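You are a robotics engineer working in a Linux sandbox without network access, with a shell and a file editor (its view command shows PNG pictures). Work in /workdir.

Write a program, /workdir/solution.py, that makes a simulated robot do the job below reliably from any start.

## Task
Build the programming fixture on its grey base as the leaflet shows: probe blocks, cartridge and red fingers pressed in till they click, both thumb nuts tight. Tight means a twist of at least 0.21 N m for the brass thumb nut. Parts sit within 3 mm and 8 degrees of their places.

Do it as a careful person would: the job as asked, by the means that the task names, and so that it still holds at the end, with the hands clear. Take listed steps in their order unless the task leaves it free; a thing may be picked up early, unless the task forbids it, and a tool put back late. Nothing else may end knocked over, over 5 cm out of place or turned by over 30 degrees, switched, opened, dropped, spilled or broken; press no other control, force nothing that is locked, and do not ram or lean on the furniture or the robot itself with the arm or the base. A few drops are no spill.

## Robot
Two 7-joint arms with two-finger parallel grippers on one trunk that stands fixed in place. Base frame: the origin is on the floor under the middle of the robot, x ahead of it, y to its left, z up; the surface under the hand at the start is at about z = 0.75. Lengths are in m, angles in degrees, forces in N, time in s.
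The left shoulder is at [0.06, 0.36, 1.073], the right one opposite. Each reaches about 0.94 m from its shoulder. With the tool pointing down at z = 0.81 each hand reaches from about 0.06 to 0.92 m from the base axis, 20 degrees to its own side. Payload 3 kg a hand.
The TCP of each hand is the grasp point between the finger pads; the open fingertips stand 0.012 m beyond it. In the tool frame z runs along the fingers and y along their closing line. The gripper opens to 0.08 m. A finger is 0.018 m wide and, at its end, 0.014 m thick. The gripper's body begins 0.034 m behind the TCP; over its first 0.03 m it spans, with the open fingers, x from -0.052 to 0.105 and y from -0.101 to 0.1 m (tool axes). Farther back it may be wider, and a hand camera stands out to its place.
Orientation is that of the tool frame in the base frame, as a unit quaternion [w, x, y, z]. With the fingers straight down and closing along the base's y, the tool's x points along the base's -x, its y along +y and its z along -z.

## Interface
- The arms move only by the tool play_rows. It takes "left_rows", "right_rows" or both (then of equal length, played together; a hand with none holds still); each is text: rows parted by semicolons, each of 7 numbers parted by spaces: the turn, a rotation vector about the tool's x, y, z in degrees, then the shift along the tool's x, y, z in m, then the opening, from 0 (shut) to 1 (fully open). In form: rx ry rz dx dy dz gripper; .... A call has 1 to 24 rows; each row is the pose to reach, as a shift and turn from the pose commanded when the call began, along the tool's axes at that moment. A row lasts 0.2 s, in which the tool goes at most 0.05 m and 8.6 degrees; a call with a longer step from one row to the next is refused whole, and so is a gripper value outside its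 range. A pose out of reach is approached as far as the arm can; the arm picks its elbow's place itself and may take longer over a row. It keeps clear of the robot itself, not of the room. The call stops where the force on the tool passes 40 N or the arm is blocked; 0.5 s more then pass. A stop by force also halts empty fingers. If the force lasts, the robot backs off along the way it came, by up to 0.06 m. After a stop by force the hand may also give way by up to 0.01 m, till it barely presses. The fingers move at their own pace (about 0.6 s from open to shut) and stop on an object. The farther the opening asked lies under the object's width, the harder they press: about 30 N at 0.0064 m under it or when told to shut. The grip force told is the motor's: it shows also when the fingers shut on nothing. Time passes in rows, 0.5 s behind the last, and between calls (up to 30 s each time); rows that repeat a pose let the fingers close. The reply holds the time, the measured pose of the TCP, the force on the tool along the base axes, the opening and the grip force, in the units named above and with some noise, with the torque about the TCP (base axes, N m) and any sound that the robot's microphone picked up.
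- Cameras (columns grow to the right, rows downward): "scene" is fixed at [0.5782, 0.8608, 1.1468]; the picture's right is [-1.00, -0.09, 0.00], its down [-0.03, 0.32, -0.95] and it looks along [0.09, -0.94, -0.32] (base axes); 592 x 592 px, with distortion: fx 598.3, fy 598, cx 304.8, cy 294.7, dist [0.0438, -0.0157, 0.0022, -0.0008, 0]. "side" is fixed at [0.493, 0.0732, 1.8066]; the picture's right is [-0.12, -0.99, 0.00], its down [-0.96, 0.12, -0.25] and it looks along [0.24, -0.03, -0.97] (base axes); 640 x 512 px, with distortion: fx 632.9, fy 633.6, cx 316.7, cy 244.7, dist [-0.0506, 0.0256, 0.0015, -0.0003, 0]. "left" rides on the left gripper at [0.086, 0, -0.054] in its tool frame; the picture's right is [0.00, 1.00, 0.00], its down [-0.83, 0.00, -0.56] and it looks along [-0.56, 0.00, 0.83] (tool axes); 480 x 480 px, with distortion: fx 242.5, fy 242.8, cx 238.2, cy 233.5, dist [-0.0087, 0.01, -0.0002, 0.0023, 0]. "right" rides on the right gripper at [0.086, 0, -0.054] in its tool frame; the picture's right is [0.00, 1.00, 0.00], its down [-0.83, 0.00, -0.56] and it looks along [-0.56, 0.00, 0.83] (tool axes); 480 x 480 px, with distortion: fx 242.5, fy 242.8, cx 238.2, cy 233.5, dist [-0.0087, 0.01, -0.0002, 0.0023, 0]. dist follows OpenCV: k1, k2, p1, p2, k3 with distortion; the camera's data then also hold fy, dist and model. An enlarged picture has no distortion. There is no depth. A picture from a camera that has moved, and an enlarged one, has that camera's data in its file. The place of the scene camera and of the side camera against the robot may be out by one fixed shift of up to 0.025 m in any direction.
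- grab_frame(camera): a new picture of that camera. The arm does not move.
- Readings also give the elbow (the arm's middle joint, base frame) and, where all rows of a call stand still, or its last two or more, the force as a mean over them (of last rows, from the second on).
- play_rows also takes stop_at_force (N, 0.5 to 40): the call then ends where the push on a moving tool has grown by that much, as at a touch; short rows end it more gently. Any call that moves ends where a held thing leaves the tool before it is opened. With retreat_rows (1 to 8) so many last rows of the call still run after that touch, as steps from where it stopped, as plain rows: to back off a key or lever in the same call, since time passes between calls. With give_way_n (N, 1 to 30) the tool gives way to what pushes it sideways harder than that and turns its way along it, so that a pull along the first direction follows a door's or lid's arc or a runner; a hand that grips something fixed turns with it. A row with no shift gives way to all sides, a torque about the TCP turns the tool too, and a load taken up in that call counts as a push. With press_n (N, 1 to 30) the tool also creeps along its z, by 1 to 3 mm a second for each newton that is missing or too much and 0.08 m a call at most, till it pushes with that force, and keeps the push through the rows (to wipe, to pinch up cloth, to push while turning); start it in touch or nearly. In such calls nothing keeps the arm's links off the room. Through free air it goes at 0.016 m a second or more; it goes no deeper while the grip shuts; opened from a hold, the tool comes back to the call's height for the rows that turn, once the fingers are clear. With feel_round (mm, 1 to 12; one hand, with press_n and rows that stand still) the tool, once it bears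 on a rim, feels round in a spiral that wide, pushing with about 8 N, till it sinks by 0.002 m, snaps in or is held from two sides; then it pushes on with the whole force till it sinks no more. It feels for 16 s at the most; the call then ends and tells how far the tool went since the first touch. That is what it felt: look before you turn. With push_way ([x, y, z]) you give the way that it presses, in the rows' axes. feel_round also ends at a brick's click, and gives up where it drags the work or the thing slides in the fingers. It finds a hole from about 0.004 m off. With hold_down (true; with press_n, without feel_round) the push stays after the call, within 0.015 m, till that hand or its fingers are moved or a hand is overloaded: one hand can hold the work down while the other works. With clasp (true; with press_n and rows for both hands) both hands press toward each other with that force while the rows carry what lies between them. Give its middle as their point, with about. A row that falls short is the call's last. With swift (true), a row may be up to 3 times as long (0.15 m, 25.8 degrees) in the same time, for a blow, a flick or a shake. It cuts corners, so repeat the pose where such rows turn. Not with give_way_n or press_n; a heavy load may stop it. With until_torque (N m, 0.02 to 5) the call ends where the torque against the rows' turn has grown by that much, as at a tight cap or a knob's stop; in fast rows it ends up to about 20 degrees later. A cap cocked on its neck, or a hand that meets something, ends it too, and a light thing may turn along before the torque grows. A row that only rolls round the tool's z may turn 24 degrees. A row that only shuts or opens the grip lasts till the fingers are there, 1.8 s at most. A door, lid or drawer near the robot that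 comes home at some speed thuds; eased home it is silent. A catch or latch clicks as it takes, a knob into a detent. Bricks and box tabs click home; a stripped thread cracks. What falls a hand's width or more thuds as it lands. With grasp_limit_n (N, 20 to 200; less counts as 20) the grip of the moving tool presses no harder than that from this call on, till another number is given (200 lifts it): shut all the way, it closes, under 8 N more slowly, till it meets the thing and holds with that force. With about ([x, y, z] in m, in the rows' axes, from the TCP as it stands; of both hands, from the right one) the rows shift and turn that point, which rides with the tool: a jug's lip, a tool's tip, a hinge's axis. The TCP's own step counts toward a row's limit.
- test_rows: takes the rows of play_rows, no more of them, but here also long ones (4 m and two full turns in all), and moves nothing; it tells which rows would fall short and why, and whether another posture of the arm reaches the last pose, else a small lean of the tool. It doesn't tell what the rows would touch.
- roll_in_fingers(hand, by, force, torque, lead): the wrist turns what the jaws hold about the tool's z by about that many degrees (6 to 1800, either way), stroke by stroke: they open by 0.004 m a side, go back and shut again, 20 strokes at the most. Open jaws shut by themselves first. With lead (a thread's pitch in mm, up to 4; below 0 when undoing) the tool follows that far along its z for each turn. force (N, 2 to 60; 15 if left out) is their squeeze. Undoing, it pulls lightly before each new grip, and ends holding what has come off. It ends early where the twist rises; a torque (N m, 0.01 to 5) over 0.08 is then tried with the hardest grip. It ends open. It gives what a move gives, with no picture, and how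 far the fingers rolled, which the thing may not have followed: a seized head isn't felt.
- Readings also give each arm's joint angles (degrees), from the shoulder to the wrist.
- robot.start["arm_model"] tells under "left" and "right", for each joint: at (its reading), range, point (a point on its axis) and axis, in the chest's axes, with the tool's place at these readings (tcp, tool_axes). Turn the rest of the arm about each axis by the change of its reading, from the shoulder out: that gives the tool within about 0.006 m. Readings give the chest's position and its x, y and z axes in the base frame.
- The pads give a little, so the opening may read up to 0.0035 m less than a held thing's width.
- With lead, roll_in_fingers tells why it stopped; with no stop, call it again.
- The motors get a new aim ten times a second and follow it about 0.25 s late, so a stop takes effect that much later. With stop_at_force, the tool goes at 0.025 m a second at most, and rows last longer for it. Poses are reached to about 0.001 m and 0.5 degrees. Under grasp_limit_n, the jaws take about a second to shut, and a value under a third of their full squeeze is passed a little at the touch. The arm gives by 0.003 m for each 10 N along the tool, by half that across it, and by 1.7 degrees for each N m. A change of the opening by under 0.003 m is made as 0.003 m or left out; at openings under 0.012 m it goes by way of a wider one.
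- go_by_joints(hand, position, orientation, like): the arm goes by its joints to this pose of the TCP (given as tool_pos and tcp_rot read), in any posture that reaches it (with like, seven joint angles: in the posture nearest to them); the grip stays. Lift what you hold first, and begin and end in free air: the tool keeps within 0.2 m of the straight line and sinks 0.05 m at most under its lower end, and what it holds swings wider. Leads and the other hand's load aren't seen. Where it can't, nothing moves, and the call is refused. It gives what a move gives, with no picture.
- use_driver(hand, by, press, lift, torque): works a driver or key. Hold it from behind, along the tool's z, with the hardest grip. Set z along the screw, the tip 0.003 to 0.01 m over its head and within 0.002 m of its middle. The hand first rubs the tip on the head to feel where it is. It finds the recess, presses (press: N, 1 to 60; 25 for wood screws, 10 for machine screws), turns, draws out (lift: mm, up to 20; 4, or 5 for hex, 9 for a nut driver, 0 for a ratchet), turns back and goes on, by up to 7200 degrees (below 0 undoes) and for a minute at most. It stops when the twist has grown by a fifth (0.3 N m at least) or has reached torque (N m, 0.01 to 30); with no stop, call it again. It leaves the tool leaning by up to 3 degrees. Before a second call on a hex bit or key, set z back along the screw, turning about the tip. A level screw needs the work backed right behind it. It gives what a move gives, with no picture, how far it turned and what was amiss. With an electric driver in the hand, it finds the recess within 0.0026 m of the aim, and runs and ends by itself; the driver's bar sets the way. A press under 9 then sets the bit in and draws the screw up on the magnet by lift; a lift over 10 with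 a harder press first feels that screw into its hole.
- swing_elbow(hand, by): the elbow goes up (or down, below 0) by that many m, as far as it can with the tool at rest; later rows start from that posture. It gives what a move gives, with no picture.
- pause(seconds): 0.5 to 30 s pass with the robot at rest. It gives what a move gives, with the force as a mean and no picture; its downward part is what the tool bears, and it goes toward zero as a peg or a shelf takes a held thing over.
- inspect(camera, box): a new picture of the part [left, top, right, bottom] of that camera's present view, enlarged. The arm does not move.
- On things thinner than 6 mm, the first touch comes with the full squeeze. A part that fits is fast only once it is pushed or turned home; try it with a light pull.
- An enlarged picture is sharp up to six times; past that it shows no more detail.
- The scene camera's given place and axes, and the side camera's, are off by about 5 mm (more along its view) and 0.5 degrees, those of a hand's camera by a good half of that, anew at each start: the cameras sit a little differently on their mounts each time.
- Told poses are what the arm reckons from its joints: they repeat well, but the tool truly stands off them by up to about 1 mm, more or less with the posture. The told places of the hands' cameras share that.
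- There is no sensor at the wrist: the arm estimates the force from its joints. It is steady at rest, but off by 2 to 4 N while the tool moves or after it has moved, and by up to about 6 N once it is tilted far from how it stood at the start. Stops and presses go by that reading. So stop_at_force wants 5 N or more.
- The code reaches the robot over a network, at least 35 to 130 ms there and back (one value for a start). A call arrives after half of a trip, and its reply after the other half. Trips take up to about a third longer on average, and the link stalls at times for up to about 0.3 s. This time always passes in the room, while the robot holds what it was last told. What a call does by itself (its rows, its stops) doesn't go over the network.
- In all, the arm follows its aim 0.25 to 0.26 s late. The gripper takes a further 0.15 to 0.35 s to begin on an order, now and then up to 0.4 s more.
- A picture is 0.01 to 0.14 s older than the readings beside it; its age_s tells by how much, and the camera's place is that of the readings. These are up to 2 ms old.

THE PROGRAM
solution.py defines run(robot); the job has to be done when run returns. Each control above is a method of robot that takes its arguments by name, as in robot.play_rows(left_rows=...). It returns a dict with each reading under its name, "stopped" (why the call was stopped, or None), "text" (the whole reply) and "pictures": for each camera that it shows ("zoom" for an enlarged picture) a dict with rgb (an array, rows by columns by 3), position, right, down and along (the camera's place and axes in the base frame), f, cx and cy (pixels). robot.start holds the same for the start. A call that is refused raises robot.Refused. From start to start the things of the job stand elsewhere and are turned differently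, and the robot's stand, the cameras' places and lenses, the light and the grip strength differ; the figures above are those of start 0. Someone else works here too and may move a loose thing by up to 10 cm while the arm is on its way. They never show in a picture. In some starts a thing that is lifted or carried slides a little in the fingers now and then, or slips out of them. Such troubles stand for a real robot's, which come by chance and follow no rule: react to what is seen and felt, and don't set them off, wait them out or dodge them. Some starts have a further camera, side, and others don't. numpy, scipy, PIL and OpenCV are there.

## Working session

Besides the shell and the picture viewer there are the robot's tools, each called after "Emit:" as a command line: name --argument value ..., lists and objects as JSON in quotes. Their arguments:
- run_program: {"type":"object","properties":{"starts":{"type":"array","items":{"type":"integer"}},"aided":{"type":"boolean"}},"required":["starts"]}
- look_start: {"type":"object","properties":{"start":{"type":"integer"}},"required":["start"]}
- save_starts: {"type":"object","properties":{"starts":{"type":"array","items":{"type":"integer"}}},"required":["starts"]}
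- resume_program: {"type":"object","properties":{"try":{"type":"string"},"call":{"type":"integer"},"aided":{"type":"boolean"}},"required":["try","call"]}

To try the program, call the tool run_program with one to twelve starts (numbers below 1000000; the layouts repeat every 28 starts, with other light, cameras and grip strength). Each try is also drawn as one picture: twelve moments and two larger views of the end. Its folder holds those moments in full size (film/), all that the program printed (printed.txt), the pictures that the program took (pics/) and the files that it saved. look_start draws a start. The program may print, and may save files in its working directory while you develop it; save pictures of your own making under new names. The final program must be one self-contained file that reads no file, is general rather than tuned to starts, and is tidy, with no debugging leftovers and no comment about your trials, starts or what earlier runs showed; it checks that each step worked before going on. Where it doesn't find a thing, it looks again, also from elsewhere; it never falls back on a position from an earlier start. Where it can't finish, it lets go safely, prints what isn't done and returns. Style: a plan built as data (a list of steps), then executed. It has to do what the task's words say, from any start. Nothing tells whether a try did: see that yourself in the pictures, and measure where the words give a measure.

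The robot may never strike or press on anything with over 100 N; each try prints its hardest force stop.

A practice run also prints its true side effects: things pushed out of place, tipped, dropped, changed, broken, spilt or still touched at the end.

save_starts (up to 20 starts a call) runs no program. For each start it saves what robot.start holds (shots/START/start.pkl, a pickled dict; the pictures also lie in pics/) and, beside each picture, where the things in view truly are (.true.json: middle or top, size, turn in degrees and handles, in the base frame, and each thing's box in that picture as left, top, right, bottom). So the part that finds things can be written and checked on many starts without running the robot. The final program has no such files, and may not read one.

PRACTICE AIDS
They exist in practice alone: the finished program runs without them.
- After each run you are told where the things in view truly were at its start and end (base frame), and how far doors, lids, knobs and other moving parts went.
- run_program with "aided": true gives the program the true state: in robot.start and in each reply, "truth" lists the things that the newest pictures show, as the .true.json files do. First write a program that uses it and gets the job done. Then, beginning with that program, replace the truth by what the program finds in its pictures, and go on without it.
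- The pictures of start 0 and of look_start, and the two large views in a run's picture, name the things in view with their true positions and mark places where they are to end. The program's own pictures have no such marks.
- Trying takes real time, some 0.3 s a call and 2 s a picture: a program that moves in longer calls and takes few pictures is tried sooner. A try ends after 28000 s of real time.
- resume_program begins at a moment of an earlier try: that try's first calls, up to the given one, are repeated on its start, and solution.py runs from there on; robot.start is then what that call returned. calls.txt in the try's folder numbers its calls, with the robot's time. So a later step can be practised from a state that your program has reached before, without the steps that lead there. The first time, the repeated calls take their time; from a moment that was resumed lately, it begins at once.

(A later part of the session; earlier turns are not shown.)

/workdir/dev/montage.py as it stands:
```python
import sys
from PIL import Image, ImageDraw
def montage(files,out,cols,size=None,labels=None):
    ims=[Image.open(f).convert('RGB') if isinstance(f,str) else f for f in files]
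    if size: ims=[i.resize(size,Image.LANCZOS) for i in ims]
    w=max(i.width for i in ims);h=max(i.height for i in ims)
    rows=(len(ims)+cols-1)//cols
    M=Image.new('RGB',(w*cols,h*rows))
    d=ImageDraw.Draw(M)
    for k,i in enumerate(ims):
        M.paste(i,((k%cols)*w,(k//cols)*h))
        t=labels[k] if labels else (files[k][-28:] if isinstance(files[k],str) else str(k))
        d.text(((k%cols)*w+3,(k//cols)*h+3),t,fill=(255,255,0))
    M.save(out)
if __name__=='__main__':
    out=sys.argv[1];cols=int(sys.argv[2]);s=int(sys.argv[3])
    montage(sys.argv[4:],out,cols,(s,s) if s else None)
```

Emit:
run_program --starts '[58,59,60,61,62,63,64,65,66,67,68,69]' --aided true

```text
start 58: the program ran to its end; ended at 1326 s after 1063 calls; force stops 0; side effects: none; picture: runs/045_start58/film.png
truly, at the start (base frame, m): cream nest plate middle [0.627, 0.378, 0.769], turned -97.0 degrees; orange pressure bar middle [0.731, 0.365, 0.77], turned -97.0 degrees; short white sleeve middle [0.83, 0.432, 0.761], turned -97.0 degrees; long black sleeve middle [0.824, 0.38, 0.766], turned -97.0 degrees; short white sleeve middle [0.818, 0.329, 0.761], turned -97.0 degrees; long black sleeve middle [0.811, 0.277, 0.766], turned -97.0 degrees; steel locating pin middle [0.803, -0.187, 0.782], turned -73.0 degrees; steel locating pin middle [0.815, -0.225, 0.782], turned -73.0 degrees; steel locating pin middle [0.826, -0.264, 0.782], turned -73.0 degrees; steel locating pin middle [0.838, -0.302, 0.782], turned -73.0 degrees; brown probe block middle [0.657, -0.114, 0.762], turned -48.0 degrees; red pressure finger middle [0.849, -0.34, 0.773], turned -73.0 degrees; brass thumb nut middle [0.578, -0.13, 0.757], turned -56.0 degrees; brown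 probe block middle [0.719, -0.214, 0.762], turned -100.0 degrees; red pressure finger middle [0.86, -0.379, 0.773], turned -73.0 degrees; brass thumb nut middle [0.569, -0.186, 0.757], turned -117.0 degrees
truly, at the end (base frame, m): cream nest plate middle [0.77, 0.039, 0.797], turned 90.0 degrees; orange pressure bar middle [0.771, 0.04, 0.828], turned 90.0 degrees; short white sleeve middle [0.77, -0.042, 0.787], turned -132.0 degrees; long black sleeve middle [0.77, 0.122, 0.812], turned -119.0 degrees; short white sleeve middle [0.77, 0.122, 0.787], turned -112.0 degrees; long black sleeve middle [0.77, -0.042, 0.812], turned -113.0 degrees; steel locating pin middle [0.749, 0.08, 0.802], turned -68.0 degrees; steel locating pin middle [0.789, 0.062, 0.802], turned -60.0 degrees; brown probe block middle [0.77, 0.072, 0.792], turned -90.0 degrees; red pressure finger middle [0.77, 0.008, 0.825], turned -27.0 degrees; brass thumb nut middle [0.77, 0.122, 0.839], turned -41.0 degrees; brown probe block middle [0.77, 0.008, 0.792], turned -90.0 degrees; red pressure finger middle [0.771, 0.072, 0.825], turned -31.0 degrees; brass thumb nut middle [0.77, -0.042, 0.839], turned -124.0 degrees; green firmware cartridge middle [0.818, 0.04, 0.795], turned -90.0 degrees; blue plate rest middle [0.714, 0.367, 0.758], turned -97.0 degrees
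real 1044

start 59: the program ran to its end; ended at 1377 s after 1124 calls; force stops 0; side effects: none; picture: runs/045_start59/film.png
truly, at the start (base frame, m): cream nest plate middle [0.672, 0.28, 0.769], turned -76.0 degrees; orange pressure bar middle [0.774, 0.305, 0.77], turned -76.0 degrees; short white sleeve middle [0.843, 0.402, 0.761], turned -76.0 degrees; long black sleeve middle [0.855, 0.352, 0.766], turned -76.0 degrees; short white sleeve middle [0.867, 0.301, 0.761], turned -76.0 degrees; long black sleeve middle [0.88, 0.251, 0.766], turned -76.0 degrees; steel locating pin middle [0.819, -0.147, 0.782], turned -74.0 degrees; steel locating pin middle [0.83, -0.186, 0.782], turned -74.0 degrees; steel locating pin middle [0.841, -0.224, 0.782], turned -74.0 degrees; steel locating pin middle [0.852, -0.263, 0.782], turned -74.0 degrees; brown probe block middle [0.72, -0.171, 0.762], turned -68.0 degrees; red pressure finger middle [0.863, -0.301, 0.773], turned -74.0 degrees; brass thumb nut middle [0.627, -0.212, 0.757], turned -114.0 degrees; brown probe block middle [0.717, -0.267, 0.762], turned -86.0 degrees; red pressure finger middle [0.873, -0.34, 0.773], turned -74.0 degrees; brass thumb nut middle [0.611, -0.268, 0.757], turned -72.0 degrees
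truly, at the end (base frame, m): cream nest plate middle [0.77, 0.039, 0.797], turned -90.0 degrees; orange pressure bar middle [0.77, 0.04, 0.828], turned -90.0 degrees; short white sleeve middle [0.77, 0.122, 0.787], turned -107.0 degrees; long black sleeve middle [0.77, 0.122, 0.812], turned -95.0 degrees; short white sleeve middle [0.769, -0.042, 0.787], turned -105.0 degrees; long black sleeve middle [0.77, -0.042, 0.812], turned -99.0 degrees; steel locating pin middle [0.75, 0.016, 0.802], turned -97.0 degrees; steel locating pin middle [0.75, 0.08, 0.802], turned -65.0 degrees; steel locating pin middle [0.79, 0.062, 0.802], turned -61.0 degrees; steel locating pin middle [0.789, -0.002, 0.802], turned -123.0 degrees; brown probe block middle [0.77, 0.008, 0.792], turned 90.0 degrees; red pressure finger middle [0.77, 0.008, 0.825], turned -38.0 degrees; brass thumb nut middle [0.77, -0.042, 0.839], turned -114.0 degrees; brown probe block middle [0.77, 0.072, 0.792], turned -90.0 degrees; red pressure finger middle [0.77, 0.072, 0.825], turned -6.0 degrees; brass thumb nut middle [0.77, 0.122, 0.839], turned -37.0 degrees
real 1087

start 60: the program ran to its end; ended at 1342 s after 1092 calls; force stops 0; side effects: none; picture: runs/045_start60/film.png
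truly, at the start (base frame, m): cream nest plate middle [0.648, 0.328, 0.769], turned -103.0 degrees; orange pressure bar middle [0.751, 0.305, 0.77], turned -103.0 degrees; short white sleeve middle [0.855, 0.362, 0.761], turned -103.0 degrees; long black sleeve middle [0.844, 0.311, 0.766], turned -103.0 degrees; short white sleeve middle [0.833, 0.261, 0.761], turned -103.0 degrees; long black sleeve middle [0.822, 0.21, 0.766], turned -103.0 degrees; steel locating pin middle [0.866, -0.187, 0.782], turned -98.0 degrees; steel locating pin middle [0.861, -0.226, 0.782], turned -98.0 degrees; steel locating pin middle [0.856, -0.266, 0.782], turned -98.0 degrees; steel locating pin middle [0.85, -0.306, 0.782], turned -98.0 degrees; brown probe block middle [0.635, -0.079, 0.762], turned -51.0 degrees; red pressure finger middle [0.845, -0.345, 0.773], turned -98.0 degrees; brass thumb nut middle [0.563, -0.066, 0.757], turned -70.0 degrees; brown probe block middle [0.766, -0.235, 0.762], turned -130.0 degrees; red pressure finger middle [0.84, -0.385, 0.773], turned -98.0 degrees; brass thumb nut middle [0.658, -0.145, 0.757], turned -119.0 degrees
truly, at the end (base frame, m): cream nest plate middle [0.77, 0.04, 0.797], turned 90.0 degrees; orange pressure bar middle [0.77, 0.04, 0.828], turned 90.0 degrees; short white sleeve middle [0.77, -0.042, 0.787], turned -121.0 degrees; long black sleeve middle [0.77, -0.043, 0.812], turned -144.0 degrees; short white sleeve middle [0.77, 0.122, 0.787], turned -102.0 degrees; long black sleeve middle [0.769, 0.122, 0.812], turned -132.0 degrees; steel locating pin middle [0.789, -0.001, 0.802], turned -147.0 degrees; steel locating pin middle [0.75, 0.082, 0.802], turned -98.0 degrees; steel locating pin middle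 [0.75, 0.017, 0.802], turned -115.0 degrees; steel locating pin middle [0.79, 0.063, 0.802], turned -81.0 degrees; brown probe block middle [0.77, 0.072, 0.792], turned -90.0 degrees; red pressure finger middle [0.77, 0.008, 0.825], turned -115.0 degrees; brass thumb nut middle [0.77, 0.122, 0.839], turned -44.0 degrees; brown probe block middle [0.77, 0.008, 0.792], turned -90.0 degrees; red pressure finger middle [0.77, 0.072, 0.825], turned -69.0 degrees; brass thumb nut middle [0.77, -0.042, 0.839], turned -116.0 degrees
real 1125

start 61: the program ran to its end; ended at 1369 s after 1121 calls; force stops 0; side effects: none; picture: runs/045_start61/film.png
truly, at the start (base frame, m): cream nest plate middle [0.636, 0.364, 0.769], turned -100.0 degrees; orange pressure bar middle [0.739, 0.347, 0.77], turned -100.0 degrees; short white sleeve middle [0.841, 0.408, 0.761], turned -100.0 degrees; long black sleeve middle [0.832, 0.357, 0.766], turned -100.0 degrees; short white sleeve middle [0.824, 0.306, 0.761], turned -100.0 degrees; long black sleeve middle [0.815, 0.254, 0.766], turned -100.0 degrees; steel locating pin middle [0.873, -0.185, 0.782], turned -102.0 degrees; steel locating pin middle [0.865, -0.224, 0.782], turned -102.0 degrees; steel locating pin middle [0.856, -0.263, 0.782], turned -102.0 degrees; steel locating pin middle [0.848, -0.302, 0.782], turned -102.0 degrees; brown probe block middle [0.733, -0.144, 0.762], turned -85.0 degrees; red pressure finger middle [0.84, -0.341, 0.773], turned -102.0 degrees; brass thumb nut middle [0.552, -0.173, 0.757], turned -91.0 degrees; brown probe block middle [0.641, -0.196, 0.762], turned -101.0 degrees; red pressure finger middle [0.831, -0.38, 0.773], turned -102.0 degrees; brass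 thumb nut middle [0.672, -0.252, 0.757], turned -112.0 degrees
truly, at the end (base frame, m): cream nest plate middle [0.769, 0.039, 0.797], turned 90.0 degrees; orange pressure bar middle [0.771, 0.039, 0.828], turned 90.0 degrees; short white sleeve middle [0.77, 0.122, 0.787], turned -121.0 degrees; long black sleeve middle [0.77, 0.121, 0.812], turned -123.0 degrees; short white sleeve middle [0.77, -0.042, 0.787], turned -123.0 degrees; long black sleeve middle [0.77, -0.043, 0.812], turned -111.0 degrees; steel locating pin middle [0.79, -0.001, 0.802], turned -157.0 degrees; steel locating pin middle [0.749, 0.08, 0.802], turned -97.0 degrees; steel locating pin middle [0.75, 0.016, 0.802], turned -111.0 degrees; steel locating pin middle [0.789, 0.062, 0.802], turned -79.0 degrees; brown probe block middle [0.77, 0.008, 0.792], turned -90.0 degrees; red pressure finger middle [0.77, 0.007, 0.825], turned -112.0 degrees; brass thumb nut middle [0.77, 0.122, 0.839], turned -69.0 degrees; brown probe block middle [0.77, 0.072, 0.792], turned -90.0 degrees; red pressure finger middle [0.771, 0.071, 0.825], turned -73.0 degrees; brass thumb nut middle [0.77, -0.042, 0.839], turned -115.0 degrees
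[928] the thumb nut is no longer where it was
real 1084

start 62: the program ran to its end; ended at 1311 s after 1040 calls; force stops 0; side effects: none; picture: runs/045_start62/film.png
truly, at the start (base frame, m): cream nest plate middle [0.612, 0.303, 0.769], turned -97.0 degrees; orange pressure bar middle [0.716, 0.289, 0.77], turned -97.0 degrees; short white sleeve middle [0.815, 0.355, 0.761], turned -97.0 degrees; long black sleeve middle [0.808, 0.304, 0.766], turned -97.0 degrees; short white sleeve middle [0.802, 0.252, 0.761], turned -97.0 degrees; long black sleeve middle [0.795, 0.201, 0.766], turned -97.0 degrees; steel locating pin middle [0.883, -0.169, 0.782], turned -113.0 degrees; steel locating pin middle [0.867, -0.205, 0.782], turned -113.0 degrees; steel locating pin middle [0.851, -0.242, 0.782], turned -113.0 degrees; steel locating pin middle [0.836, -0.279, 0.782], turned -113.0 degrees; brown probe block middle [0.694, -0.116, 0.762], turned -99.0 degrees; red pressure finger middle [0.82, -0.316, 0.773], turned -113.0 degrees; brass thumb nut middle [0.627, -0.185, 0.757], turned -103.0 degrees; brown probe block middle [0.695, -0.213, 0.762], turned -72.0 degrees; red pressure finger middle [0.805, -0.353, 0.773], turned -113.0 degrees; brass thumb nut middle [0.667, -0.29, 0.757], turned -62.0 degrees
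truly, at the end (base frame, m): cream nest plate middle [0.77, 0.04, 0.797], turned 90.0 degrees; orange pressure bar middle [0.77, 0.04, 0.828], turned 90.0 degrees; short white sleeve middle [0.77, 0.122, 0.787], turned -113.0 degrees; long black sleeve middle [0.77, 0.122, 0.812], turned -109.0 degrees; short white sleeve middle [0.77, -0.042, 0.787], turned -126.0 degrees; long black sleeve middle [0.77, -0.042, 0.812], turned -83.0 degrees; steel locating pin middle [0.79, 0.063, 0.802], turned -81.0 degrees; steel locating pin middle [0.791, -0.001, 0.802], turned -170.0 degrees; brown probe block middle [0.77, 0.072, 0.792], turned -90.0 degrees; red pressure finger middle [0.77, 0.008, 0.825], turned -101.0 degrees; brass thumb nut middle [0.77, 0.122, 0.839], turned -82.0 degrees; brown probe block middle [0.77, 0.008, 0.792], turned 90.0 degrees; red pressure finger middle [0.77, 0.072, 0.825], turned -78.0 degrees; brass thumb nut middle [0.77, -0.042, 0.839], turned -44.0 degrees; green firmware cartridge middle [0.818, 0.04, 0.795], turned -90.0 degrees; blue plate rest middle [0.698, 0.292, 0.758], turned -97.0 degrees
real 1069

start 63: the program ran to its end; ended at 1359 s after 1105 calls; force stops 0; side effects: none; picture: runs/045_start63/film.png
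truly, at the start (base frame, m): cream nest plate middle [0.667, 0.317, 0.769], turned -67.0 degrees; orange pressure bar middle [0.764, 0.357, 0.77], turned -67.0 degrees; short white sleeve middle [0.817, 0.464, 0.761], turned -67.0 degrees; long black sleeve middle [0.837, 0.416, 0.766], turned -67.0 degrees; short white sleeve middle [0.857, 0.368, 0.761], turned -67.0 degrees; long black sleeve middle [0.877, 0.32, 0.766], turned -67.0 degrees; steel locating pin middle [0.824, -0.157, 0.782], turned -85.0 degrees; steel locating pin middle [0.827, -0.197, 0.782], turned -85.0 degrees; steel locating pin middle [0.83, -0.237, 0.782], turned -85.0 degrees; steel locating pin middle [0.834, -0.277, 0.782], turned -85.0 degrees; brown probe block middle [0.666, -0.185, 0.762], turned -93.0 degrees; red pressure finger middle [0.837, -0.317, 0.773], turned -85.0 degrees; brass thumb nut middle [0.606, -0.12, 0.757], turned -70.0 degrees; brown probe block middle [0.722, -0.218, 0.762], turned -113.0 degrees; red pressure finger middle [0.841, -0.357, 0.773], turned -85.0 degrees; brass thumb nut middle [0.565, -0.24, 0.757], turned -111.0 degrees
truly, at the end (base frame, m): cream nest plate middle [0.769, 0.04, 0.797], turned -90.0 degrees; orange pressure bar middle [0.77, 0.04, 0.828], turned -90.0 degrees; short white sleeve middle [0.77, 0.122, 0.787], turned -97.0 degrees; long black sleeve middle [0.77, 0.122, 0.812], turned -100.0 degrees; short white sleeve middle [0.769, -0.042, 0.787], turned -95.0 degrees; long black sleeve middle [0.77, -0.042, 0.812], turned -102.0 degrees; steel locating pin middle [0.749, 0.017, 0.802], turned -119.0 degrees; steel locating pin middle [0.789, -0.001, 0.802], turned -141.0 degrees; steel locating pin middle [0.789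, 0.063, 0.802], turned -82.0 degrees; steel locating pin middle [0.75, 0.081, 0.802], turned -90.0 degrees; brown probe block middle [0.77, 0.072, 0.792], turned -90.0 degrees; red pressure finger middle [0.77, 0.008, 0.825], turned -57.0 degrees; brass thumb nut middle [0.77, 0.122, 0.839], turned -50.0 degrees; brown probe block middle [0.77, 0.008, 0.792], turned -90.0 degrees; red pressure finger middle [0.77, 0.072, 0.825], turned -20.0 degrees; brass thumb nut middle [0.77, -0.042, 0.839], turned -103.0 degrees
real 1122

start 64: the program ran to its end; ended at 2210 s after 2500 calls; force stops 0; side effects: none; picture: runs/045_start64/film.png
truly, at the start (base frame, m): cream nest plate middle [0.664, 0.341, 0.769], turned -109.0 degrees; orange pressure bar middle [0.763, 0.307, 0.77], turned -109.0 degrees; short white sleeve middle [0.874, 0.351, 0.761], turned -109.0 degrees; long black sleeve middle [0.857, 0.302, 0.766], turned -109.0 degrees; short white sleeve middle [0.84, 0.253, 0.761], turned -109.0 degrees; long black sleeve middle [0.822, 0.203, 0.766], turned -109.0 degrees; steel locating pin middle [0.854, -0.166, 0.782], turned -106.0 degrees; steel locating pin middle [0.844, -0.205, 0.782], turned -106.0 degrees; steel locating pin middle [0.833, -0.243, 0.782], turned -106.0 degrees; steel locating pin middle [0.822, -0.282, 0.782], turned -106.0 degrees; brown probe block middle [0.644, -0.084, 0.762], turned -58.0 degrees; red pressure finger middle [0.811, -0.32, 0.773], turned -106.0 degrees; brass thumb nut middle [0.651, -0.161, 0.757], turned -100.0 degrees; brown probe block middle [0.71, -0.153, 0.762], turned -127.0 degrees; red pressure finger middle [0.801, -0.359, 0.773], turned -106.0 degrees; brass thumb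 nut middle [0.588, -0.258, 0.757], turned -100.0 degrees
truly, at the end (base frame, m): cream nest plate middle [0.769, 0.041, 0.797], turned 90.0 degrees; orange pressure bar middle [0.77, 0.04, 0.828], turned 90.0 degrees; short white sleeve middle [0.769, -0.042, 0.787], turned -138.0 degrees; long black sleeve middle [0.77, -0.042, 0.812], turned -136.0 degrees; short white sleeve middle [0.769, 0.122, 0.787], turned -111.0 degrees; long black sleeve middle [0.77, 0.122, 0.812], turned -133.0 degrees; steel locating pin middle [0.75, 0.082, 0.802], turned -105.0 degrees; steel locating pin middle [0.749, 0.018, 0.802], turned -120.0 degrees; steel locating pin middle [0.789, 0.064, 0.802], turned -93.0 degrees; steel locating pin middle [0.789, -0.001, 0.802], turned -144.0 degrees; brown probe block middle [0.77, 0.072, 0.792], turned -90.0 degrees; red pressure finger middle [0.77, 0.008, 0.825], turned -114.0 degrees; brass thumb nut middle [0.77, 0.122, 0.839], turned -84.0 degrees; brown probe block middle [0.77, 0.008, 0.792], turned -90.0 degrees; red pressure finger middle [0.77, 0.072, 0.825], turned -65.0 degrees; brass thumb nut middle [0.77, -0.042, 0.839], turned -95.0 degrees
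[415] the locating pin slipped out of the fingers
[415] the right arm stopped: stopped in row 5 (right hand): the held thing left the tool; the commanded pose is now the measured one
[992] the locating pin is no longer where it was
[1293] the locating pin is no longer where it was
[1590] the locating pin is no longer where it was
real 2167

start 65: the program ran to its end; ended at 1406 s after 1120 calls; force stops 0; side effects: none; picture: runs/045_start65/film.png
truly, at the start (base frame, m): cream nest plate middle [0.631, 0.362, 0.769], turned -76.0 degrees; orange pressure bar middle [0.734, 0.387, 0.77], turned -76.0 degrees; short white sleeve middle [0.803, 0.484, 0.761], turned -76.0 degrees; long black sleeve middle [0.815, 0.433, 0.766], turned -76.0 degrees; short white sleeve middle [0.827, 0.383, 0.761], turned -76.0 degrees; long black sleeve middle [0.839, 0.332, 0.766], turned -76.0 degrees; steel locating pin middle [0.877, -0.161, 0.782], turned -97.0 degrees; steel locating pin middle [0.872, -0.201, 0.782], turned -97.0 degrees; steel locating pin middle [0.866, -0.24, 0.782], turned -97.0 degrees; steel locating pin middle [0.861, -0.28, 0.782], turned -97.0 degrees; brown probe block middle [0.646, -0.113, 0.762], turned -57.0 degrees; red pressure finger middle [0.856, -0.32, 0.773], turned -97.0 degrees; brass thumb nut middle [0.639, -0.197, 0.757], turned -89.0 degrees; brown probe block middle [0.749, -0.171, 0.762], turned -62.0 degrees; red pressure finger middle [0.851, -0.36, 0.773], turned -97.0 degrees; brass thumb nut middle [0.649, -0.326, 0.757], turned -107.0 degrees
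truly, at the end (base frame, m): cream nest plate middle [0.77, 0.039, 0.797], turned -90.0 degrees; orange pressure bar middle [0.769, 0.041, 0.828], turned -90.0 degrees; short white sleeve middle [0.77, 0.122, 0.787], turned -105.0 degrees; long black sleeve middle [0.769, 0.122, 0.812], turned -100.0 degrees; short white sleeve middle [0.77, -0.043, 0.787], turned -95.0 degrees; long black sleeve middle [0.77, -0.042, 0.812], turned -103.0 degrees; steel locating pin middle [0.75, 0.016, 0.802], turned -106.0 degrees; steel locating pin middle [0.79, 0.062, 0.802], turned -89.0 degrees; steel locating pin middle [0.75, 0.08, 0.802], turned -100.0 degrees; brown probe block middle [0.77, 0.072, 0.792], turned -90.0 degrees; red pressure finger middle [0.769, 0.073, 0.825], turned -86.0 degrees; brass thumb nut middle [0.77, 0.122, 0.839], turned -67.0 degrees; brown probe block middle [0.77, 0.008, 0.792], turned 90.0 degrees; red pressure finger middle [0.769, 0.009, 0.825], turned -72.0 degrees; brass thumb nut middle [0.77, -0.042, 0.839], turned -88.0 degrees; green firmware cartridge middle [0.818, 0.04, 0.795], turned -90.0 degrees
[770] the thumb nut is no longer where it was
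real 1135

start 66: the program ran to its end; ended at 1424 s after 1109 calls; force stops 0; side effects: none; picture: runs/045_start66/film.png
truly, at the start (base frame, m): cream nest plate middle [0.675, 0.304, 0.769], turned -78.0 degrees; orange pressure bar middle [0.778, 0.326, 0.77], turned -78.0 degrees; short white sleeve middle [0.85, 0.421, 0.761], turned -78.0 degrees; long black sleeve middle [0.861, 0.37, 0.766], turned -78.0 degrees; short white sleeve middle [0.872, 0.32, 0.761], turned -78.0 degrees; long black sleeve middle [0.883, 0.269, 0.766], turned -78.0 degrees; steel locating pin middle [0.799, -0.201, 0.782], turned -87.0 degrees; steel locating pin middle [0.801, -0.241, 0.782], turned -87.0 degrees; steel locating pin middle [0.803, -0.281, 0.782], turned -87.0 degrees; steel locating pin middle [0.805, -0.321, 0.782], turned -87.0 degrees; brown probe block middle [0.654, -0.087, 0.762], turned -50.0 degrees; red pressure finger middle [0.807, -0.361, 0.773], turned -87.0 degrees; brass thumb nut middle [0.622, -0.173, 0.757], turned -85.0 degrees; brown probe block middle [0.713, -0.298, 0.762], turned -108.0 degrees; red pressure finger middle [0.808, -0.401, 0.773], turned -87.0 degrees; brass thumb nut middle [0.617, -0.313, 0.757], turned -61.0 degrees
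truly, at the end (base frame, m): cream nest plate middle [0.771, 0.04, 0.797], turned -90.0 degrees; orange pressure bar middle [0.769, 0.04, 0.828], turned -90.0 degrees; short white sleeve middle [0.77, 0.122, 0.787], turned -122.0 degrees; long black sleeve middle [0.77, 0.122, 0.812], turned -93.0 degrees; short white sleeve middle [0.77, -0.042, 0.787], turned -99.0 degrees; long black sleeve middle [0.769, -0.042, 0.812], turned -95.0 degrees; steel locating pin middle [0.791, -0.001, 0.802], turned -141.0 degrees; steel locating pin middle [0.79, 0.063, 0.802], turned -79.0 degrees; steel locating pin middle [0.751, 0.017, 0.802], turned -98.0 degrees; steel locating pin middle [0.751, 0.081, 0.802], turned -78.0 degrees; brown probe block middle [0.77, 0.072, 0.792], turned -90.0 degrees; red pressure finger middle [0.769, 0.008, 0.825], turned -34.0 degrees; brass thumb nut middle [0.77, 0.122, 0.839], turned -107.0 degrees; brown probe block middle [0.77, 0.008, 0.792], turned -90.0 degrees; red pressure finger middle [0.769, 0.072, 0.825], turned -2.0 degrees; brass thumb nut middle [0.77, -0.042, 0.839], turned -50.0 degrees
[780] the thumb nut slipped out of the fingers
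[780] the left arm stopped: stopped in row 6 (left hand): the held thing left the tool; the commanded pose is now the measured one
real 1211

start 67: the program ran to its end; ended at 1492 s after 1207 calls; force stops 0; side effects: none; picture: runs/045_start67/film.png
truly, at the start (base frame, m): cream nest plate middle [0.673, 0.399, 0.769], turned -105.0 degrees; orange pressure bar middle [0.774, 0.372, 0.77], turned -105.0 degrees; short white sleeve middle [0.882, 0.423, 0.761], turned -105.0 degrees; long black sleeve middle [0.868, 0.373, 0.766], turned -105.0 degrees; short white sleeve middle [0.854, 0.323, 0.761], turned -105.0 degrees; long black sleeve middle [0.841, 0.273, 0.766], turned -105.0 degrees; steel locating pin middle [0.795, -0.207, 0.782], turned -90.0 degrees; steel locating pin middle [0.795, -0.247, 0.782], turned -90.0 degrees; steel locating pin middle [0.795, -0.287, 0.782], turned -90.0 degrees; steel locating pin middle [0.795, -0.327, 0.782], turned -90.0 degrees; brown probe block middle [0.713, -0.118, 0.762], turned -88.0 degrees; red pressure finger middle [0.795, -0.367, 0.773], turned -90.0 degrees; brass thumb nut middle [0.623, -0.167, 0.757], turned -82.0 degrees; brown probe block middle [0.675, -0.27, 0.762], turned -73.0 degrees; red pressure finger middle [0.795, -0.407, 0.773], turned -90.0 degrees; brass thumb nut middle [0.562, -0.165, 0.757], turned -121.0 degrees
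truly, at the end (base frame, m): cream nest plate middle [0.771, 0.04, 0.797], turned 90.0 degrees; orange pressure bar middle [0.77, 0.04, 0.828], turned 90.0 degrees; short white sleeve middle [0.77, -0.042, 0.787], turned -137.0 degrees; long black sleeve middle [0.77, -0.042, 0.812], turned -129.0 degrees; short white sleeve middle [0.77, 0.122, 0.787], turned -131.0 degrees; long black sleeve middle [0.77, 0.122, 0.812], turned -135.0 degrees; steel locating pin middle [0.751, 0.081, 0.802], turned -108.0 degrees; steel locating pin middle [0.751, 0.017, 0.802], turned -111.0 degrees; steel locating pin middle [0.79, 0.063, 0.802], turned -73.0 degrees; steel locating pin middle [0.79, -0.001, 0.802], turned -120.0 degrees; brown probe block middle [0.77, 0.008, 0.792], turned -90.0 degrees; red pressure finger middle [0.77, 0.008, 0.825], turned -117.0 degrees; brass thumb nut middle [0.77, -0.042, 0.839], turned -79.0 degrees; brown probe block middle [0.77, 0.072, 0.792], turned -90.0 degrees; red pressure finger middle [0.77, 0.072, 0.825], turned -41.0 degrees; brass thumb nut middle [0.77, 0.122, 0.839], turned -101.0 degrees
[820] the thumb nut slipped out of the fingers
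[820] the left arm stopped: stopped in row 4 (left hand): the held thing left the tool; the commanded pose is now the measured one
[851] the thumb nut slipped out of the fingers
[851] the left arm stopped: stopped in row 4 (left hand): the held thing left the tool; the commanded pose is now the measured one
[985] the thumb nut is no longer where it was
real 1209

start 68: the program ran to its end; ended at 3543 s after 4015 calls; force stops 0; side effects: none; picture: runs/045_start68/film.png
truly, at the start (base frame, m): cream nest plate middle [0.642, 0.371, 0.769], turned -94.0 degrees; orange pressure bar middle [0.747, 0.364, 0.77], turned -94.0 degrees; short white sleeve middle [0.842, 0.437, 0.761], turned -94.0 degrees; long black sleeve middle [0.839, 0.385, 0.766], turned -94.0 degrees; short white sleeve middle [0.836, 0.333, 0.761], turned -94.0 degrees; long black sleeve middle [0.832, 0.281, 0.766], turned -94.0 degrees; steel locating pin middle [0.825, -0.179, 0.782], turned -86.0 degrees; steel locating pin middle [0.828, -0.219, 0.782], turned -86.0 degrees; steel locating pin middle [0.83, -0.259, 0.782], turned -86.0 degrees; steel locating pin middle [0.833, -0.298, 0.782], turned -86.0 degrees; brown probe block middle [0.725, -0.147, 0.762], turned -75.0 degrees; red pressure finger middle [0.836, -0.338, 0.773], turned -86.0 degrees; brass thumb nut middle [0.677, -0.141, 0.757], turned -84.0 degrees; brown probe block middle [0.747, -0.287, 0.762], turned -94.0 degrees; red pressure finger middle [0.839, -0.378, 0.773], turned -86.0 degrees; brass thumb nut middle [0.588, -0.137, 0.757], turned -114.0 degrees
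truly, at the end (base frame, m): cream nest plate middle [0.77, 0.04, 0.797], turned 90.0 degrees; orange pressure bar middle [0.77, 0.04, 0.828], turned 90.0 degrees; short white sleeve middle [0.769, -0.042, 0.787], turned -124.0 degrees; long black sleeve middle [0.769, -0.042, 0.812], turned -116.0 degrees; short white sleeve middle [0.77, 0.122, 0.787], turned -115.0 degrees; long black sleeve middle [0.77, 0.122, 0.812], turned -103.0 degrees; steel locating pin middle [0.75, 0.081, 0.802], turned -89.0 degrees; steel locating pin middle [0.75, 0.017, 0.802], turned -111.0 degrees; steel locating pin middle [0.787, -0.073, 0.76], turned -101.0 degrees; steel locating pin middle [0.79, -0.001, 0.802], turned -141.0 degrees; brown probe block middle [0.77, 0.072, 0.792], turned -90.0 degrees; red pressure finger middle [0.77, 0.072, 0.825], turned -63.0 degrees; brass thumb nut middle [0.771, -0.042, 0.839], turned 18.0 degrees; brown probe block middle [0.77, 0.008, 0.792], turned -90.0 degrees; red pressure finger middle [0.77, 0.008, 0.826], turned -20.0 degrees; brass thumb nut middle [0.77, 0.122, 0.839], turned -105.0 degrees
[483] the locating pin slipped out of the fingers
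[483] the right arm stopped: stopped in row 7 (right hand): the held thing left the tool; the commanded pose is now the measured one
[1764] no hand can bring the locating pin to its place
[2156] no locating pin is to be found
[2546] no hand can bring the locating pin to its place
[2948] the locating pin is no longer where it was
[3344] the locating pin is no longer where it was
[3628] the thumb nut slipped out of the fingers
[3628] the right arm stopped: stopped in row 6 (right hand): the held thing left the tool; the commanded pose is now the measured one
[3818] the thumb nut does not sit in its place
[3851] no thumb nut is to be found
[3888] no thumb nut is to be found
[3924] no thumb nut is to be found
[4015] not done: locating pin at (23, -20, -2) mm on the nest plate
[4015] not done: thumb nut at (82, 0, 82) mm on the grey base
real 3513

start 69: the program ran to its end; ended at 1444 s after 1104 calls; force stops 0; side effects: none; picture: runs/045_start69/film.png
truly, at the start (base frame, m): cream nest plate middle [0.636, 0.371, 0.769], turned -88.0 degrees; orange pressure bar middle [0.741, 0.374, 0.77], turned -88.0 degrees; short white sleeve middle [0.829, 0.455, 0.761], turned -88.0 degrees; long black sleeve middle [0.83, 0.403, 0.766], turned -88.0 degrees; short white sleeve middle [0.832, 0.351, 0.761], turned -88.0 degrees; long black sleeve middle [0.833, 0.299, 0.766], turned -88.0 degrees; steel locating pin middle [0.871, -0.137, 0.782], turned -106.0 degrees; steel locating pin middle [0.859, -0.176, 0.782], turned -106.0 degrees; steel locating pin middle [0.848, -0.214, 0.782], turned -106.0 degrees; steel locating pin middle [0.837, -0.252, 0.782], turned -106.0 degrees; brown probe block middle [0.667, -0.1, 0.762], turned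 -98.0 degrees; red pressure finger middle [0.825, -0.291, 0.773], turned -106.0 degrees; brass thumb nut middle [0.643, -0.222, 0.757], turned -114.0 degrees; brown probe block middle [0.62, -0.161, 0.762], turned -117.0 degrees; red pressure finger middle [0.814, -0.329, 0.773], turned -106.0 degrees; brass thumb nut middle [0.676, -0.281, 0.757], turned -103.0 degrees
truly, at the end (base frame, m): cream nest plate middle [0.769, 0.04, 0.797], turned -90.0 degrees; orange pressure bar middle [0.77, 0.04, 0.828], turned -90.0 degrees; short white sleeve middle [0.77, -0.043, 0.787], turned -134.0 degrees; long black sleeve middle [0.77, 0.121, 0.812], turned -109.0 degrees; short white sleeve middle [0.77, 0.122, 0.787], turned -113.0 degrees; long black sleeve middle [0.77, -0.042, 0.812], turned -108.0 degrees; steel locating pin middle [0.749, 0.017, 0.802], turned -133.0 degrees; steel locating pin middle [0.789, -0.001, 0.802], turned -147.0 degrees; steel locating pin middle [0.79, 0.063, 0.802], turned -90.0 degrees; steel locating pin middle [0.75, 0.081, 0.802], turned -97.0 degrees; brown probe block middle [0.77, 0.072, 0.792], turned -90.0 degrees; red pressure finger middle [0.77, 0.072, 0.825], turned -95.0 degrees; brass thumb nut middle [0.77, 0.122, 0.839], turned -92.0 degrees; brown probe block middle [0.77, 0.008, 0.792], turned -90.0 degrees; red pressure finger middle [0.77, 0.008, 0.825], turned -87.0 degrees; brass thumb nut middle [0.77, -0.042, 0.839], turned -95.0 degrees
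real 1142
```

```bash
cd /workdir; cat dev/show.py | head -30; cat dev/cj.sh; grep -n "route\|=== step\|verify\|measure" runs/045_start68/log.txt | awk -F'[][]' '$2>=3560 && $2<=3830' | cut -c1-260
```

```text
"""show.py RUN SIZE item...  (item: fit number, or cN for the picture of call N)"""
import sys; sys.path.insert(0,'/workdir/dev')
from montage import montage
from rl import *
os.path.exists('/workdir/dev/m.png') and os.remove('/workdir/dev/m.png')
R=Run(sys.argv[1]);F=R.fits;ims=[];lab=[];S=int(sys.argv[2])
for a in sys.argv[3:]:
    f=None if a[0]=='c' else F[int(a)];c=int(a[1:]) if f is None else f['call']
    c=min(R.views,key=lambda k:abs(k-c-0.1));im=R.rgb(c)
    if f:
        for u in f['px']: im[int(round(u[1])):int(round(u[1]))+(2 if S<450 else 1),int(round(u[0])):int(round(u[0]))+(2 if S<450 else 1)]=(255,0,255)
    ims.append(Image.fromarray(im));lab.append(a if f is None else f"{a} c{c} {f['who']} {f['name']} {f['q']:.2f}")
montage(ims,'/workdir/dev/m.png',min(len(ims),1600//S),(S,S),lab)
#!/bin/bash
# cj.sh RUN A B [pat]: calls with joints
awk -v a=$2 -v b=$3 '{c=substr($1,2)+0} c>=a&&c<=b' /workdir/runs/$1/log.txt | grep -E "call " | sed -e 's/  */ /g' -e 's/\[ /[/g' -e 's/ \]/]/g' -e "s/'stop_at_force'/sf/" -e 's/call play //' -e 's/ t [0-9.]* / /' -e "s/'stops so far[^']*'//" -e 's/\.[0-9]*\([], ]\)/\1/g' -e 's/ o 0 / g/' | cut -c1-${W:-190} | grep -E "${4:-.}"
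4877:[3594]     call play l 12 {'until_torque': 0.4} t 2848.0 [770.  121.8 848.4] F [-0.4, 1.6, 2.7] Tz -0.04 o 0.027 40.8 j4 71.3 j7 29.8 STOP ['stopped in row 5 (left hand): the torque grew by the amount asked; the commanded pose is now the measured one']
4881:[3598]     call play l 12 {'until_torque': 0.3} t 2854.5 [770.2 121.8 847.9] F [-1.9, 3.6, 4.6] Tz -0.11 o 0.0264 41.1 j4 71.9 j7 91.2 STOP ['stopped in row 2 (left hand): the torque grew by the amount asked; the commanded pose is now the measured one']
4885:[3602]     call play l 12 {'until_torque': 0.3} t 2859.2 [770.3 122.1 847.7] F [1.3, 0.7, 3.7] Tz -0.25 o 0.0267 41.2 j4 72.4 j7 92.0 STOP ['stopped in row 2 (left hand): the torque grew by the amount asked; the commanded pose is now the measured one']
4889:[3606]     call play l 12 {'until_torque': 0.3} t 2863.8 [770.5 122.3 848. ] F [-1.1, 1.3, 4.0] Tz -0.13 o 0.0267 41.0 j4 72.4 j7 91.7 STOP ['stopped in row 2 (left hand): the torque grew by the amount asked; the commanded pose is now the measured one']
4894:[3610]   === step 14 thumb nut clock 2867.9 real 3016
4895:[3610]   route [ 677.05 -140.67  757.51] right tilt 0 final True goal [769.99 -42.14 832.01] 0 cost 0.0 width 0.028 lean 0 yaw 21 -> 20 slack 29 at [ 0.  -0.  15.5]
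4898:[3615]    fit#3928 measure thumb nut 1 q=0.92 [ 676.86 -140.55  757.51] yaw -89.62 tilt 0.0 d [-0.13 -0.04 -0.  ] [-0.    0.   -0.35] true-err [-0.14  0.45  0.51] tilt 0
4900:[3618]    fit#3929 measure thumb nut 1 q=0.94 [ 677.08 -140.65  757.5 ] yaw -89.25 tilt 0.0 d [-0.03 -0.04 -0.  ] [-0.    0.    0.37] true-err [0.08 0.35 0.5 ] tilt 0
4901:[3618]    fit#3930 measure thumb nut 2 q=0.87 [ 677.1  -140.64  757.48] yaw -89.07 tilt 0.0 d [ 0.53  0.13 -0.49] [-0.01  0.02  0.18] true-err [0.1  0.36 0.48] tilt 0
4903:[3621]    fit#3931 measure thumb nut 1 q=0.95 [ 676.95 -140.44  757.48] yaw -88.57 tilt 0.0 d [-0.09  0.06 -0.  ] [-0.   0.   0.5] true-err [-0.05  0.56  0.48] tilt 0
4904:[3621]    fit#3932 measure thumb nut 3 q=0.87 [ 676.91 -140.49  757.52] yaw -87.91 tilt 0.1 d [-0.13  0.04  0.05] [-0.02  0.06  0.67] true-err [-0.09  0.51  0.52] tilt 0
4907:[3624]    fit#3933 measure thumb nut 1 q=0.99 [ 676.57 -140.6   757.52] yaw -88.03 tilt 0.1 d [-0.12 -0.02 -0.  ] [-0.    0.   -0.12] true-err [-0.43 -0.6  -0.48] tilt 0
4911:[3627]     call play r 6  t 2888.3 [ 676.8 -139.7  876.9] F [2.6, -2.2, 2.1] o 0.0 28.3 j4 103.0 j7 1.4 STOP ['stopped in row 6 (right hand): the held thing left the tool; the commanded pose is now the measured one']
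4914:[3628] the right arm stopped: stopped in row 6 (right hand): the held thing left the tool; the commanded pose is now the measured one
4919:[3635]    fit#3938 verify thumb nut 2 q=0.74 [ 647.85 -171.74  752.69] yaw -89.97 tilt 0.4 d [ 0.1  -0.12  0.37] [-0.35  0.19 -1.37] true-err [-0.15  0.26 -4.31] tilt 180
4920:[3636]    fit#3939 verify thumb nut 2 q=0.73 [ 647.92 -171.73  752.57] yaw -89.87 tilt 0.3 d [ 0.07  0.02 -0.12] [ 0.1  -0.28  0.1 ] true-err [-0.08  0.27 -4.43] tilt 180
4921:[3636]   route [ 647.93 -171.76  752.57] right tilt 0 final True goal [769.99 -42.14 832.01] 0 cost 12.0 width 0.028 lean 0 yaw 20 -> 20 slack 29 at [ 0.  -0.  18.5]
4923:[3640]    fit#3940 measure thumb nut 1 q=0.77 [ 647.48 -171.74  752.57] yaw -89.72 tilt 0.0 d [-0.17 -0.06 -0.  ] [-0.    0.    0.15] true-err [-0.52  0.26 -4.43] tilt 180
4925:[3643]    fit#3941 measure thumb nut 1 q=0.68 [ 647.73 -171.77  752.57] yaw -90.84 tilt 0.0 d [ 0.04 -0.11 -0.  ] [-0.    0.   -1.12] true-err [-0.27  0.23 -4.43] tilt 180
4926:[3643]    fit#3942 measure thumb nut 2 q=0.77 [ 647.95 -171.63  752.22] yaw -89.59 tilt 0.0 d [ 0.81  0.31 -0.87] [-0.02  0.03  1.25] true-err [-0.05  0.37 -4.78] tilt 180
4928:[3646]    fit#3943 measure thumb nut 1 q=0.65 [ 648.42 -171.6   752.22] yaw -88.44 tilt 0.0 d [-0.03 -0.    0.  ] [ 0.   -0.    1.15] true-err [ 0.42  0.4  -4.78] tilt 180
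4929:[3646]    fit#3944 measure thumb nut 3 q=0.64 [ 647.92 -171.64  752.24] yaw -88.43 tilt 0.1 d [ 0.86  0.44 -0.99] [-0.02  0.02  0.02] true-err [-0.08  0.36 -4.76] tilt 180
4932:[3649]    fit#3945 measure thumb nut 1 q=0.59 [ 648.07 -171.45  752.24] yaw -90.86 tilt 0.1 d [-0.   -0.02 -0.  ] [-0.    0.   -2.43] true-err [ 0.07  0.55 -5.76] tilt 180
```

View /workdir/runs/045_start68/film.png

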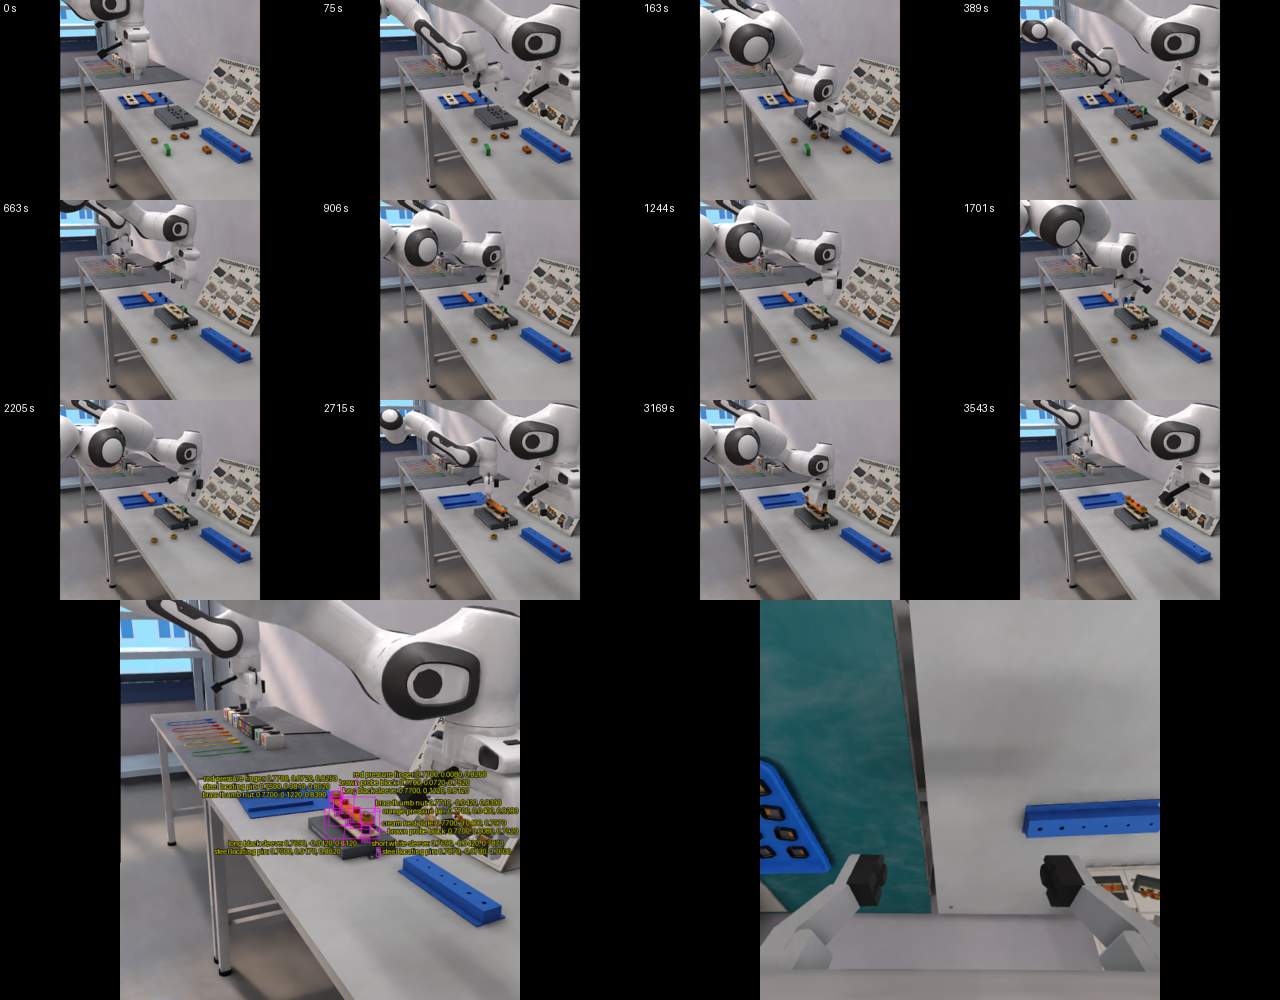

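```bash
cd /workdir; cat > dev/ver.sh <<'EOF'
#!/bin/bash
# ver.sh RUN A B: second verify fits, routes and messages
awk -v a=$2 -v b=$3 '{c=substr($1,2)+0} c>=a&&c<=b' /workdir/runs/$1/log.txt | grep -E "verify|route|=== step|^\[[0-9]+\] [a-zA-Z]" | awk '/verify/{n++; if(n%2) next} {print}' | sed -e 's/  */ /g' -e 's/\[ /[/g' -e 's/ \]/]/g' -e 's/ d \[[^]]*\] \[[^]]*\]//' -e 's/ yaw [-0-9.]* tilt/ tilt/' -e 's/ verify [a-z]* [a-z]* 2//' -e 's/q=0\./q/' -e 's/\.[0-9]*\([], ]\)/\1/g' | cut -c1-${W:-140}
EOF
chmod +x dev/ver.sh; dev/ver.sh 045_start68 480 3400 | awk '!/q[0-3]/' | head -70; echo; dev/ver.sh 045_start68 480 3400 | grep -c fit
```

```text
[483] the locating pin slipped out of the fingers
[483] the right arm stopped: stopped in row 7 (right hand): the held thing left the tool; the commanded pose is now the measured one
[520] fit#223 q50 [751 19 802] tilt 164 true-err [1 2 0] tilt 0
[562] fit#288 q55 [785 -71 754] tilt 178 true-err [-1 1 -5] tilt 0
[570] fit#292 q45 [784 -70 750] tilt 86 true-err [-2 2 -9] tilt 0
[574] fit#294 q56 [674 -139 735] tilt 89 true-err [-112 -66 -24] tilt 0
[617] fit#362 q56 [798 -163 751] tilt 88 true-err [-26 15 -30] tilt 0
[621] fit#364 q48 [681 -136 747] tilt 97 true-err [-105 -63 -12] tilt 0
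[674] fit#441 q46 [994 18 736] tilt 90 true-err [207 91 -23] tilt 0
[700] fit#473 q62 [812 29 787] tilt 97 true-err [62 12 -14] tilt 0
[742] fit#522 q53 [797 -67 752] tilt 172 true-err [10 5 -7] tilt 0
[746] fit#524 q41 [794 -68 756] tilt 90 true-err [7 4 -3] tilt 0
[871] fit#697 q60 [812 32 786] tilt 90 true-err [62 15 -15] tilt 0
[876] route [824 -178 782] right tilt 0 final True goal [749 80 792] 0 cost 1 width 0 lean 16 yaw 11 -> -0 slack 31 at [0 -1 24]
[926] === step 8 locating pin clock 879 real 850
[963] fit#792 q58 [751 17 803] tilt 172 true-err [0 0 1] tilt 0
[1004] fit#854 q59 [785 -72 754] tilt 176 true-err [-1 0 -5] tilt 0
[1008] fit#856 q61 [785 -71 754] tilt 177 true-err [-1 1 -5] tilt 0
[1051] fit#922 q55 [798 -162 752] tilt 101 true-err [11 -89 -7] tilt 0
[1055] fit#924 q51 [798 -163 751] tilt 88 true-err [11 -90 -8] tilt 0
[1100] fit#997 q41 [787 -73 763] tilt 169 true-err [0 -0 3] tilt 0
[1106] fit#999 q45 [995 18 735] tilt 90 true-err [208 91 -24] tilt 0
[1135] fit#1029 q67 [812 29 786] tilt 98 true-err [61 12 -15] tilt 0
[1167] fit#1076 q49 [808 33 795] tilt 88 true-err [57 16 -6] tilt 0
[1224] fit#1151 q43 [699 49 759] tilt 96 true-err [-51 -31 -42] tilt 0
[1232] fit#1155 q51 [700 1 758] tilt 96 true-err [-50 -15 -43] tilt 0
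[1272] fit#1211 q64 [683 -140 742] tilt 95 true-err [-103 -67 -17] tilt 0
[1280] fit#1215 q44 [811 55 786] tilt 90 true-err [60 -25 -15] tilt 0
[1325] route [833 -298 782] right tilt 0 final True goal [788 -1 792] 0 cost 5 width 0 lean 24 yaw -0 -> -40 slack 21 at [-0 -2 24]
[1375] === step 9 locating pin clock 1187 real 1238
[1411] fit#1359 q52 [752 19 801] tilt 170 true-err [1 2 -0] tilt 0
[1420] fit#1363 q57 [798 -162 752] tilt 97 true-err [11 -89 -7] tilt 0
[1455] fit#1419 q59 [785 -71 754] tilt 178 true-err [-1 1 -5] tilt 0
[1459] fit#1421 q52 [785 -71 754] tilt 177 true-err [-1 1 -5] tilt 0
[1463] fit#1423 q59 [790 -0 803] tilt 175 true-err [0 0 1] tilt 0
[1501] fit#1484 q54 [681 -136 748] tilt 97 true-err [-105 -63 -11] tilt 0
[1505] fit#1486 q51 [798 -163 752] tilt 90 true-err [11 -90 -7] tilt 0
[1509] fit#1488 q53 [798 -163 752] tilt 95 true-err [11 -90 -7] tilt 0
[1550] fit#1558 q42 [785 -73 763] tilt 109 true-err [-1 -0 3] tilt 0
[1554] fit#1560 q43 [773 -71 732] tilt 89 true-err [-13 1 -27] tilt 0
[1558] fit#1562 q49 [787 -72 762] tilt 178 true-err [0 0 2] tilt 0
[1563] fit#1564 q80 [709 -60 753] tilt 111 true-err [-77 12 -6] tilt 0
[1570] fit#1566 q43 [994 18 736] tilt 83 true-err [204 19 -65] tilt 0
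[1631] fit#1642 q51 [793 -69 755] tilt 167 true-err [6 3 -4] tilt 0
[1675] fit#1712 q63 [813 59 793] tilt 93 true-err [23 60 -8] tilt 0
[1731] fit#1775 q62 [683 -140 742] tilt 101 true-err [-103 -67 -17] tilt 0
[1764] no hand can bring the locating pin to its place
[1807] fit#1879 q53 [751 19 804] tilt 158 true-err [0 2 2] tilt 0
[1844] fit#1941 q54 [685 -136 754] tilt 89 true-err [-101 -63 -5] tilt 0
[1853] fit#1945 q56 [785 -70 755] tilt 178 true-err [-1 2 -4] tilt 0
[1857] fit#1947 q40 [767 -76 754] tilt 175 true-err [-19 -3 -5] tilt 0
[1896] fit#2006 q53 [810 33 797] tilt 94 true-err [20 34 -4] tilt 0
[1961] fit#2092 q76 [813 38 789] tilt 91 true-err [23 39 -12] tilt 0
[1965] fit#2094 q74 [813 31 791] tilt 86 true-err [23 32 -10] tilt 0
[2008] fit#2149 q49 [811 50 793] tilt 98 true-err [21 51 -8] tilt 0
[2012] fit#2151 q40 [782 -73 739] tilt 104 true-err [-5 -0 -20] tilt 0
[2055] fit#2215 q42 [766 17 803] tilt 101 true-err [15 0 1] tilt 0
[2063] fit#2219 q50 [742 -37 790] tilt 90 true-err [-8 -54 -11] tilt 0
[2101] fit#2273 q79 [683 -141 744] tilt 101 true-err [-103 -68 -15] tilt 0
[2105] fit#2275 q59 [789 -66 754] tilt 80 true-err [2 6 -5] tilt 0
[2113] fit#2279 q53 [676 -150 753] tilt 100 true-err [-110 -77 -6] tilt 0
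[2143] fit#2321 q60 [812 27 787] tilt 95 true-err [22 28 -14] tilt 0
[2152] fit#2325 q92 [813 32 790] tilt 83 true-err [23 33 -11] tilt 0
[2156] no locating pin is to be found
[2193] fit#2388 q55 [787 -73 762] tilt 178 true-err [0 -0 2] tilt 0
[2197] fit#2390 q60 [798 -162 752] tilt 97 true-err [11 -89 -7] tilt 0
[2201] fit#2392 q48 [751 20 804] tilt 153 true-err [0 3 2] tilt 0
[2205] fit#2394 q49 [813 43 787] tilt 90 true-err [23 44 -14] tilt 0
[2209] fit#2396 q55 [752 16 803] tilt 170 true-err [1 -0 1] tilt 0
[2246] fit#2458 q44 [688 -143 756] tilt 87 true-err [-98 -70 -3] tilt 0

198
```

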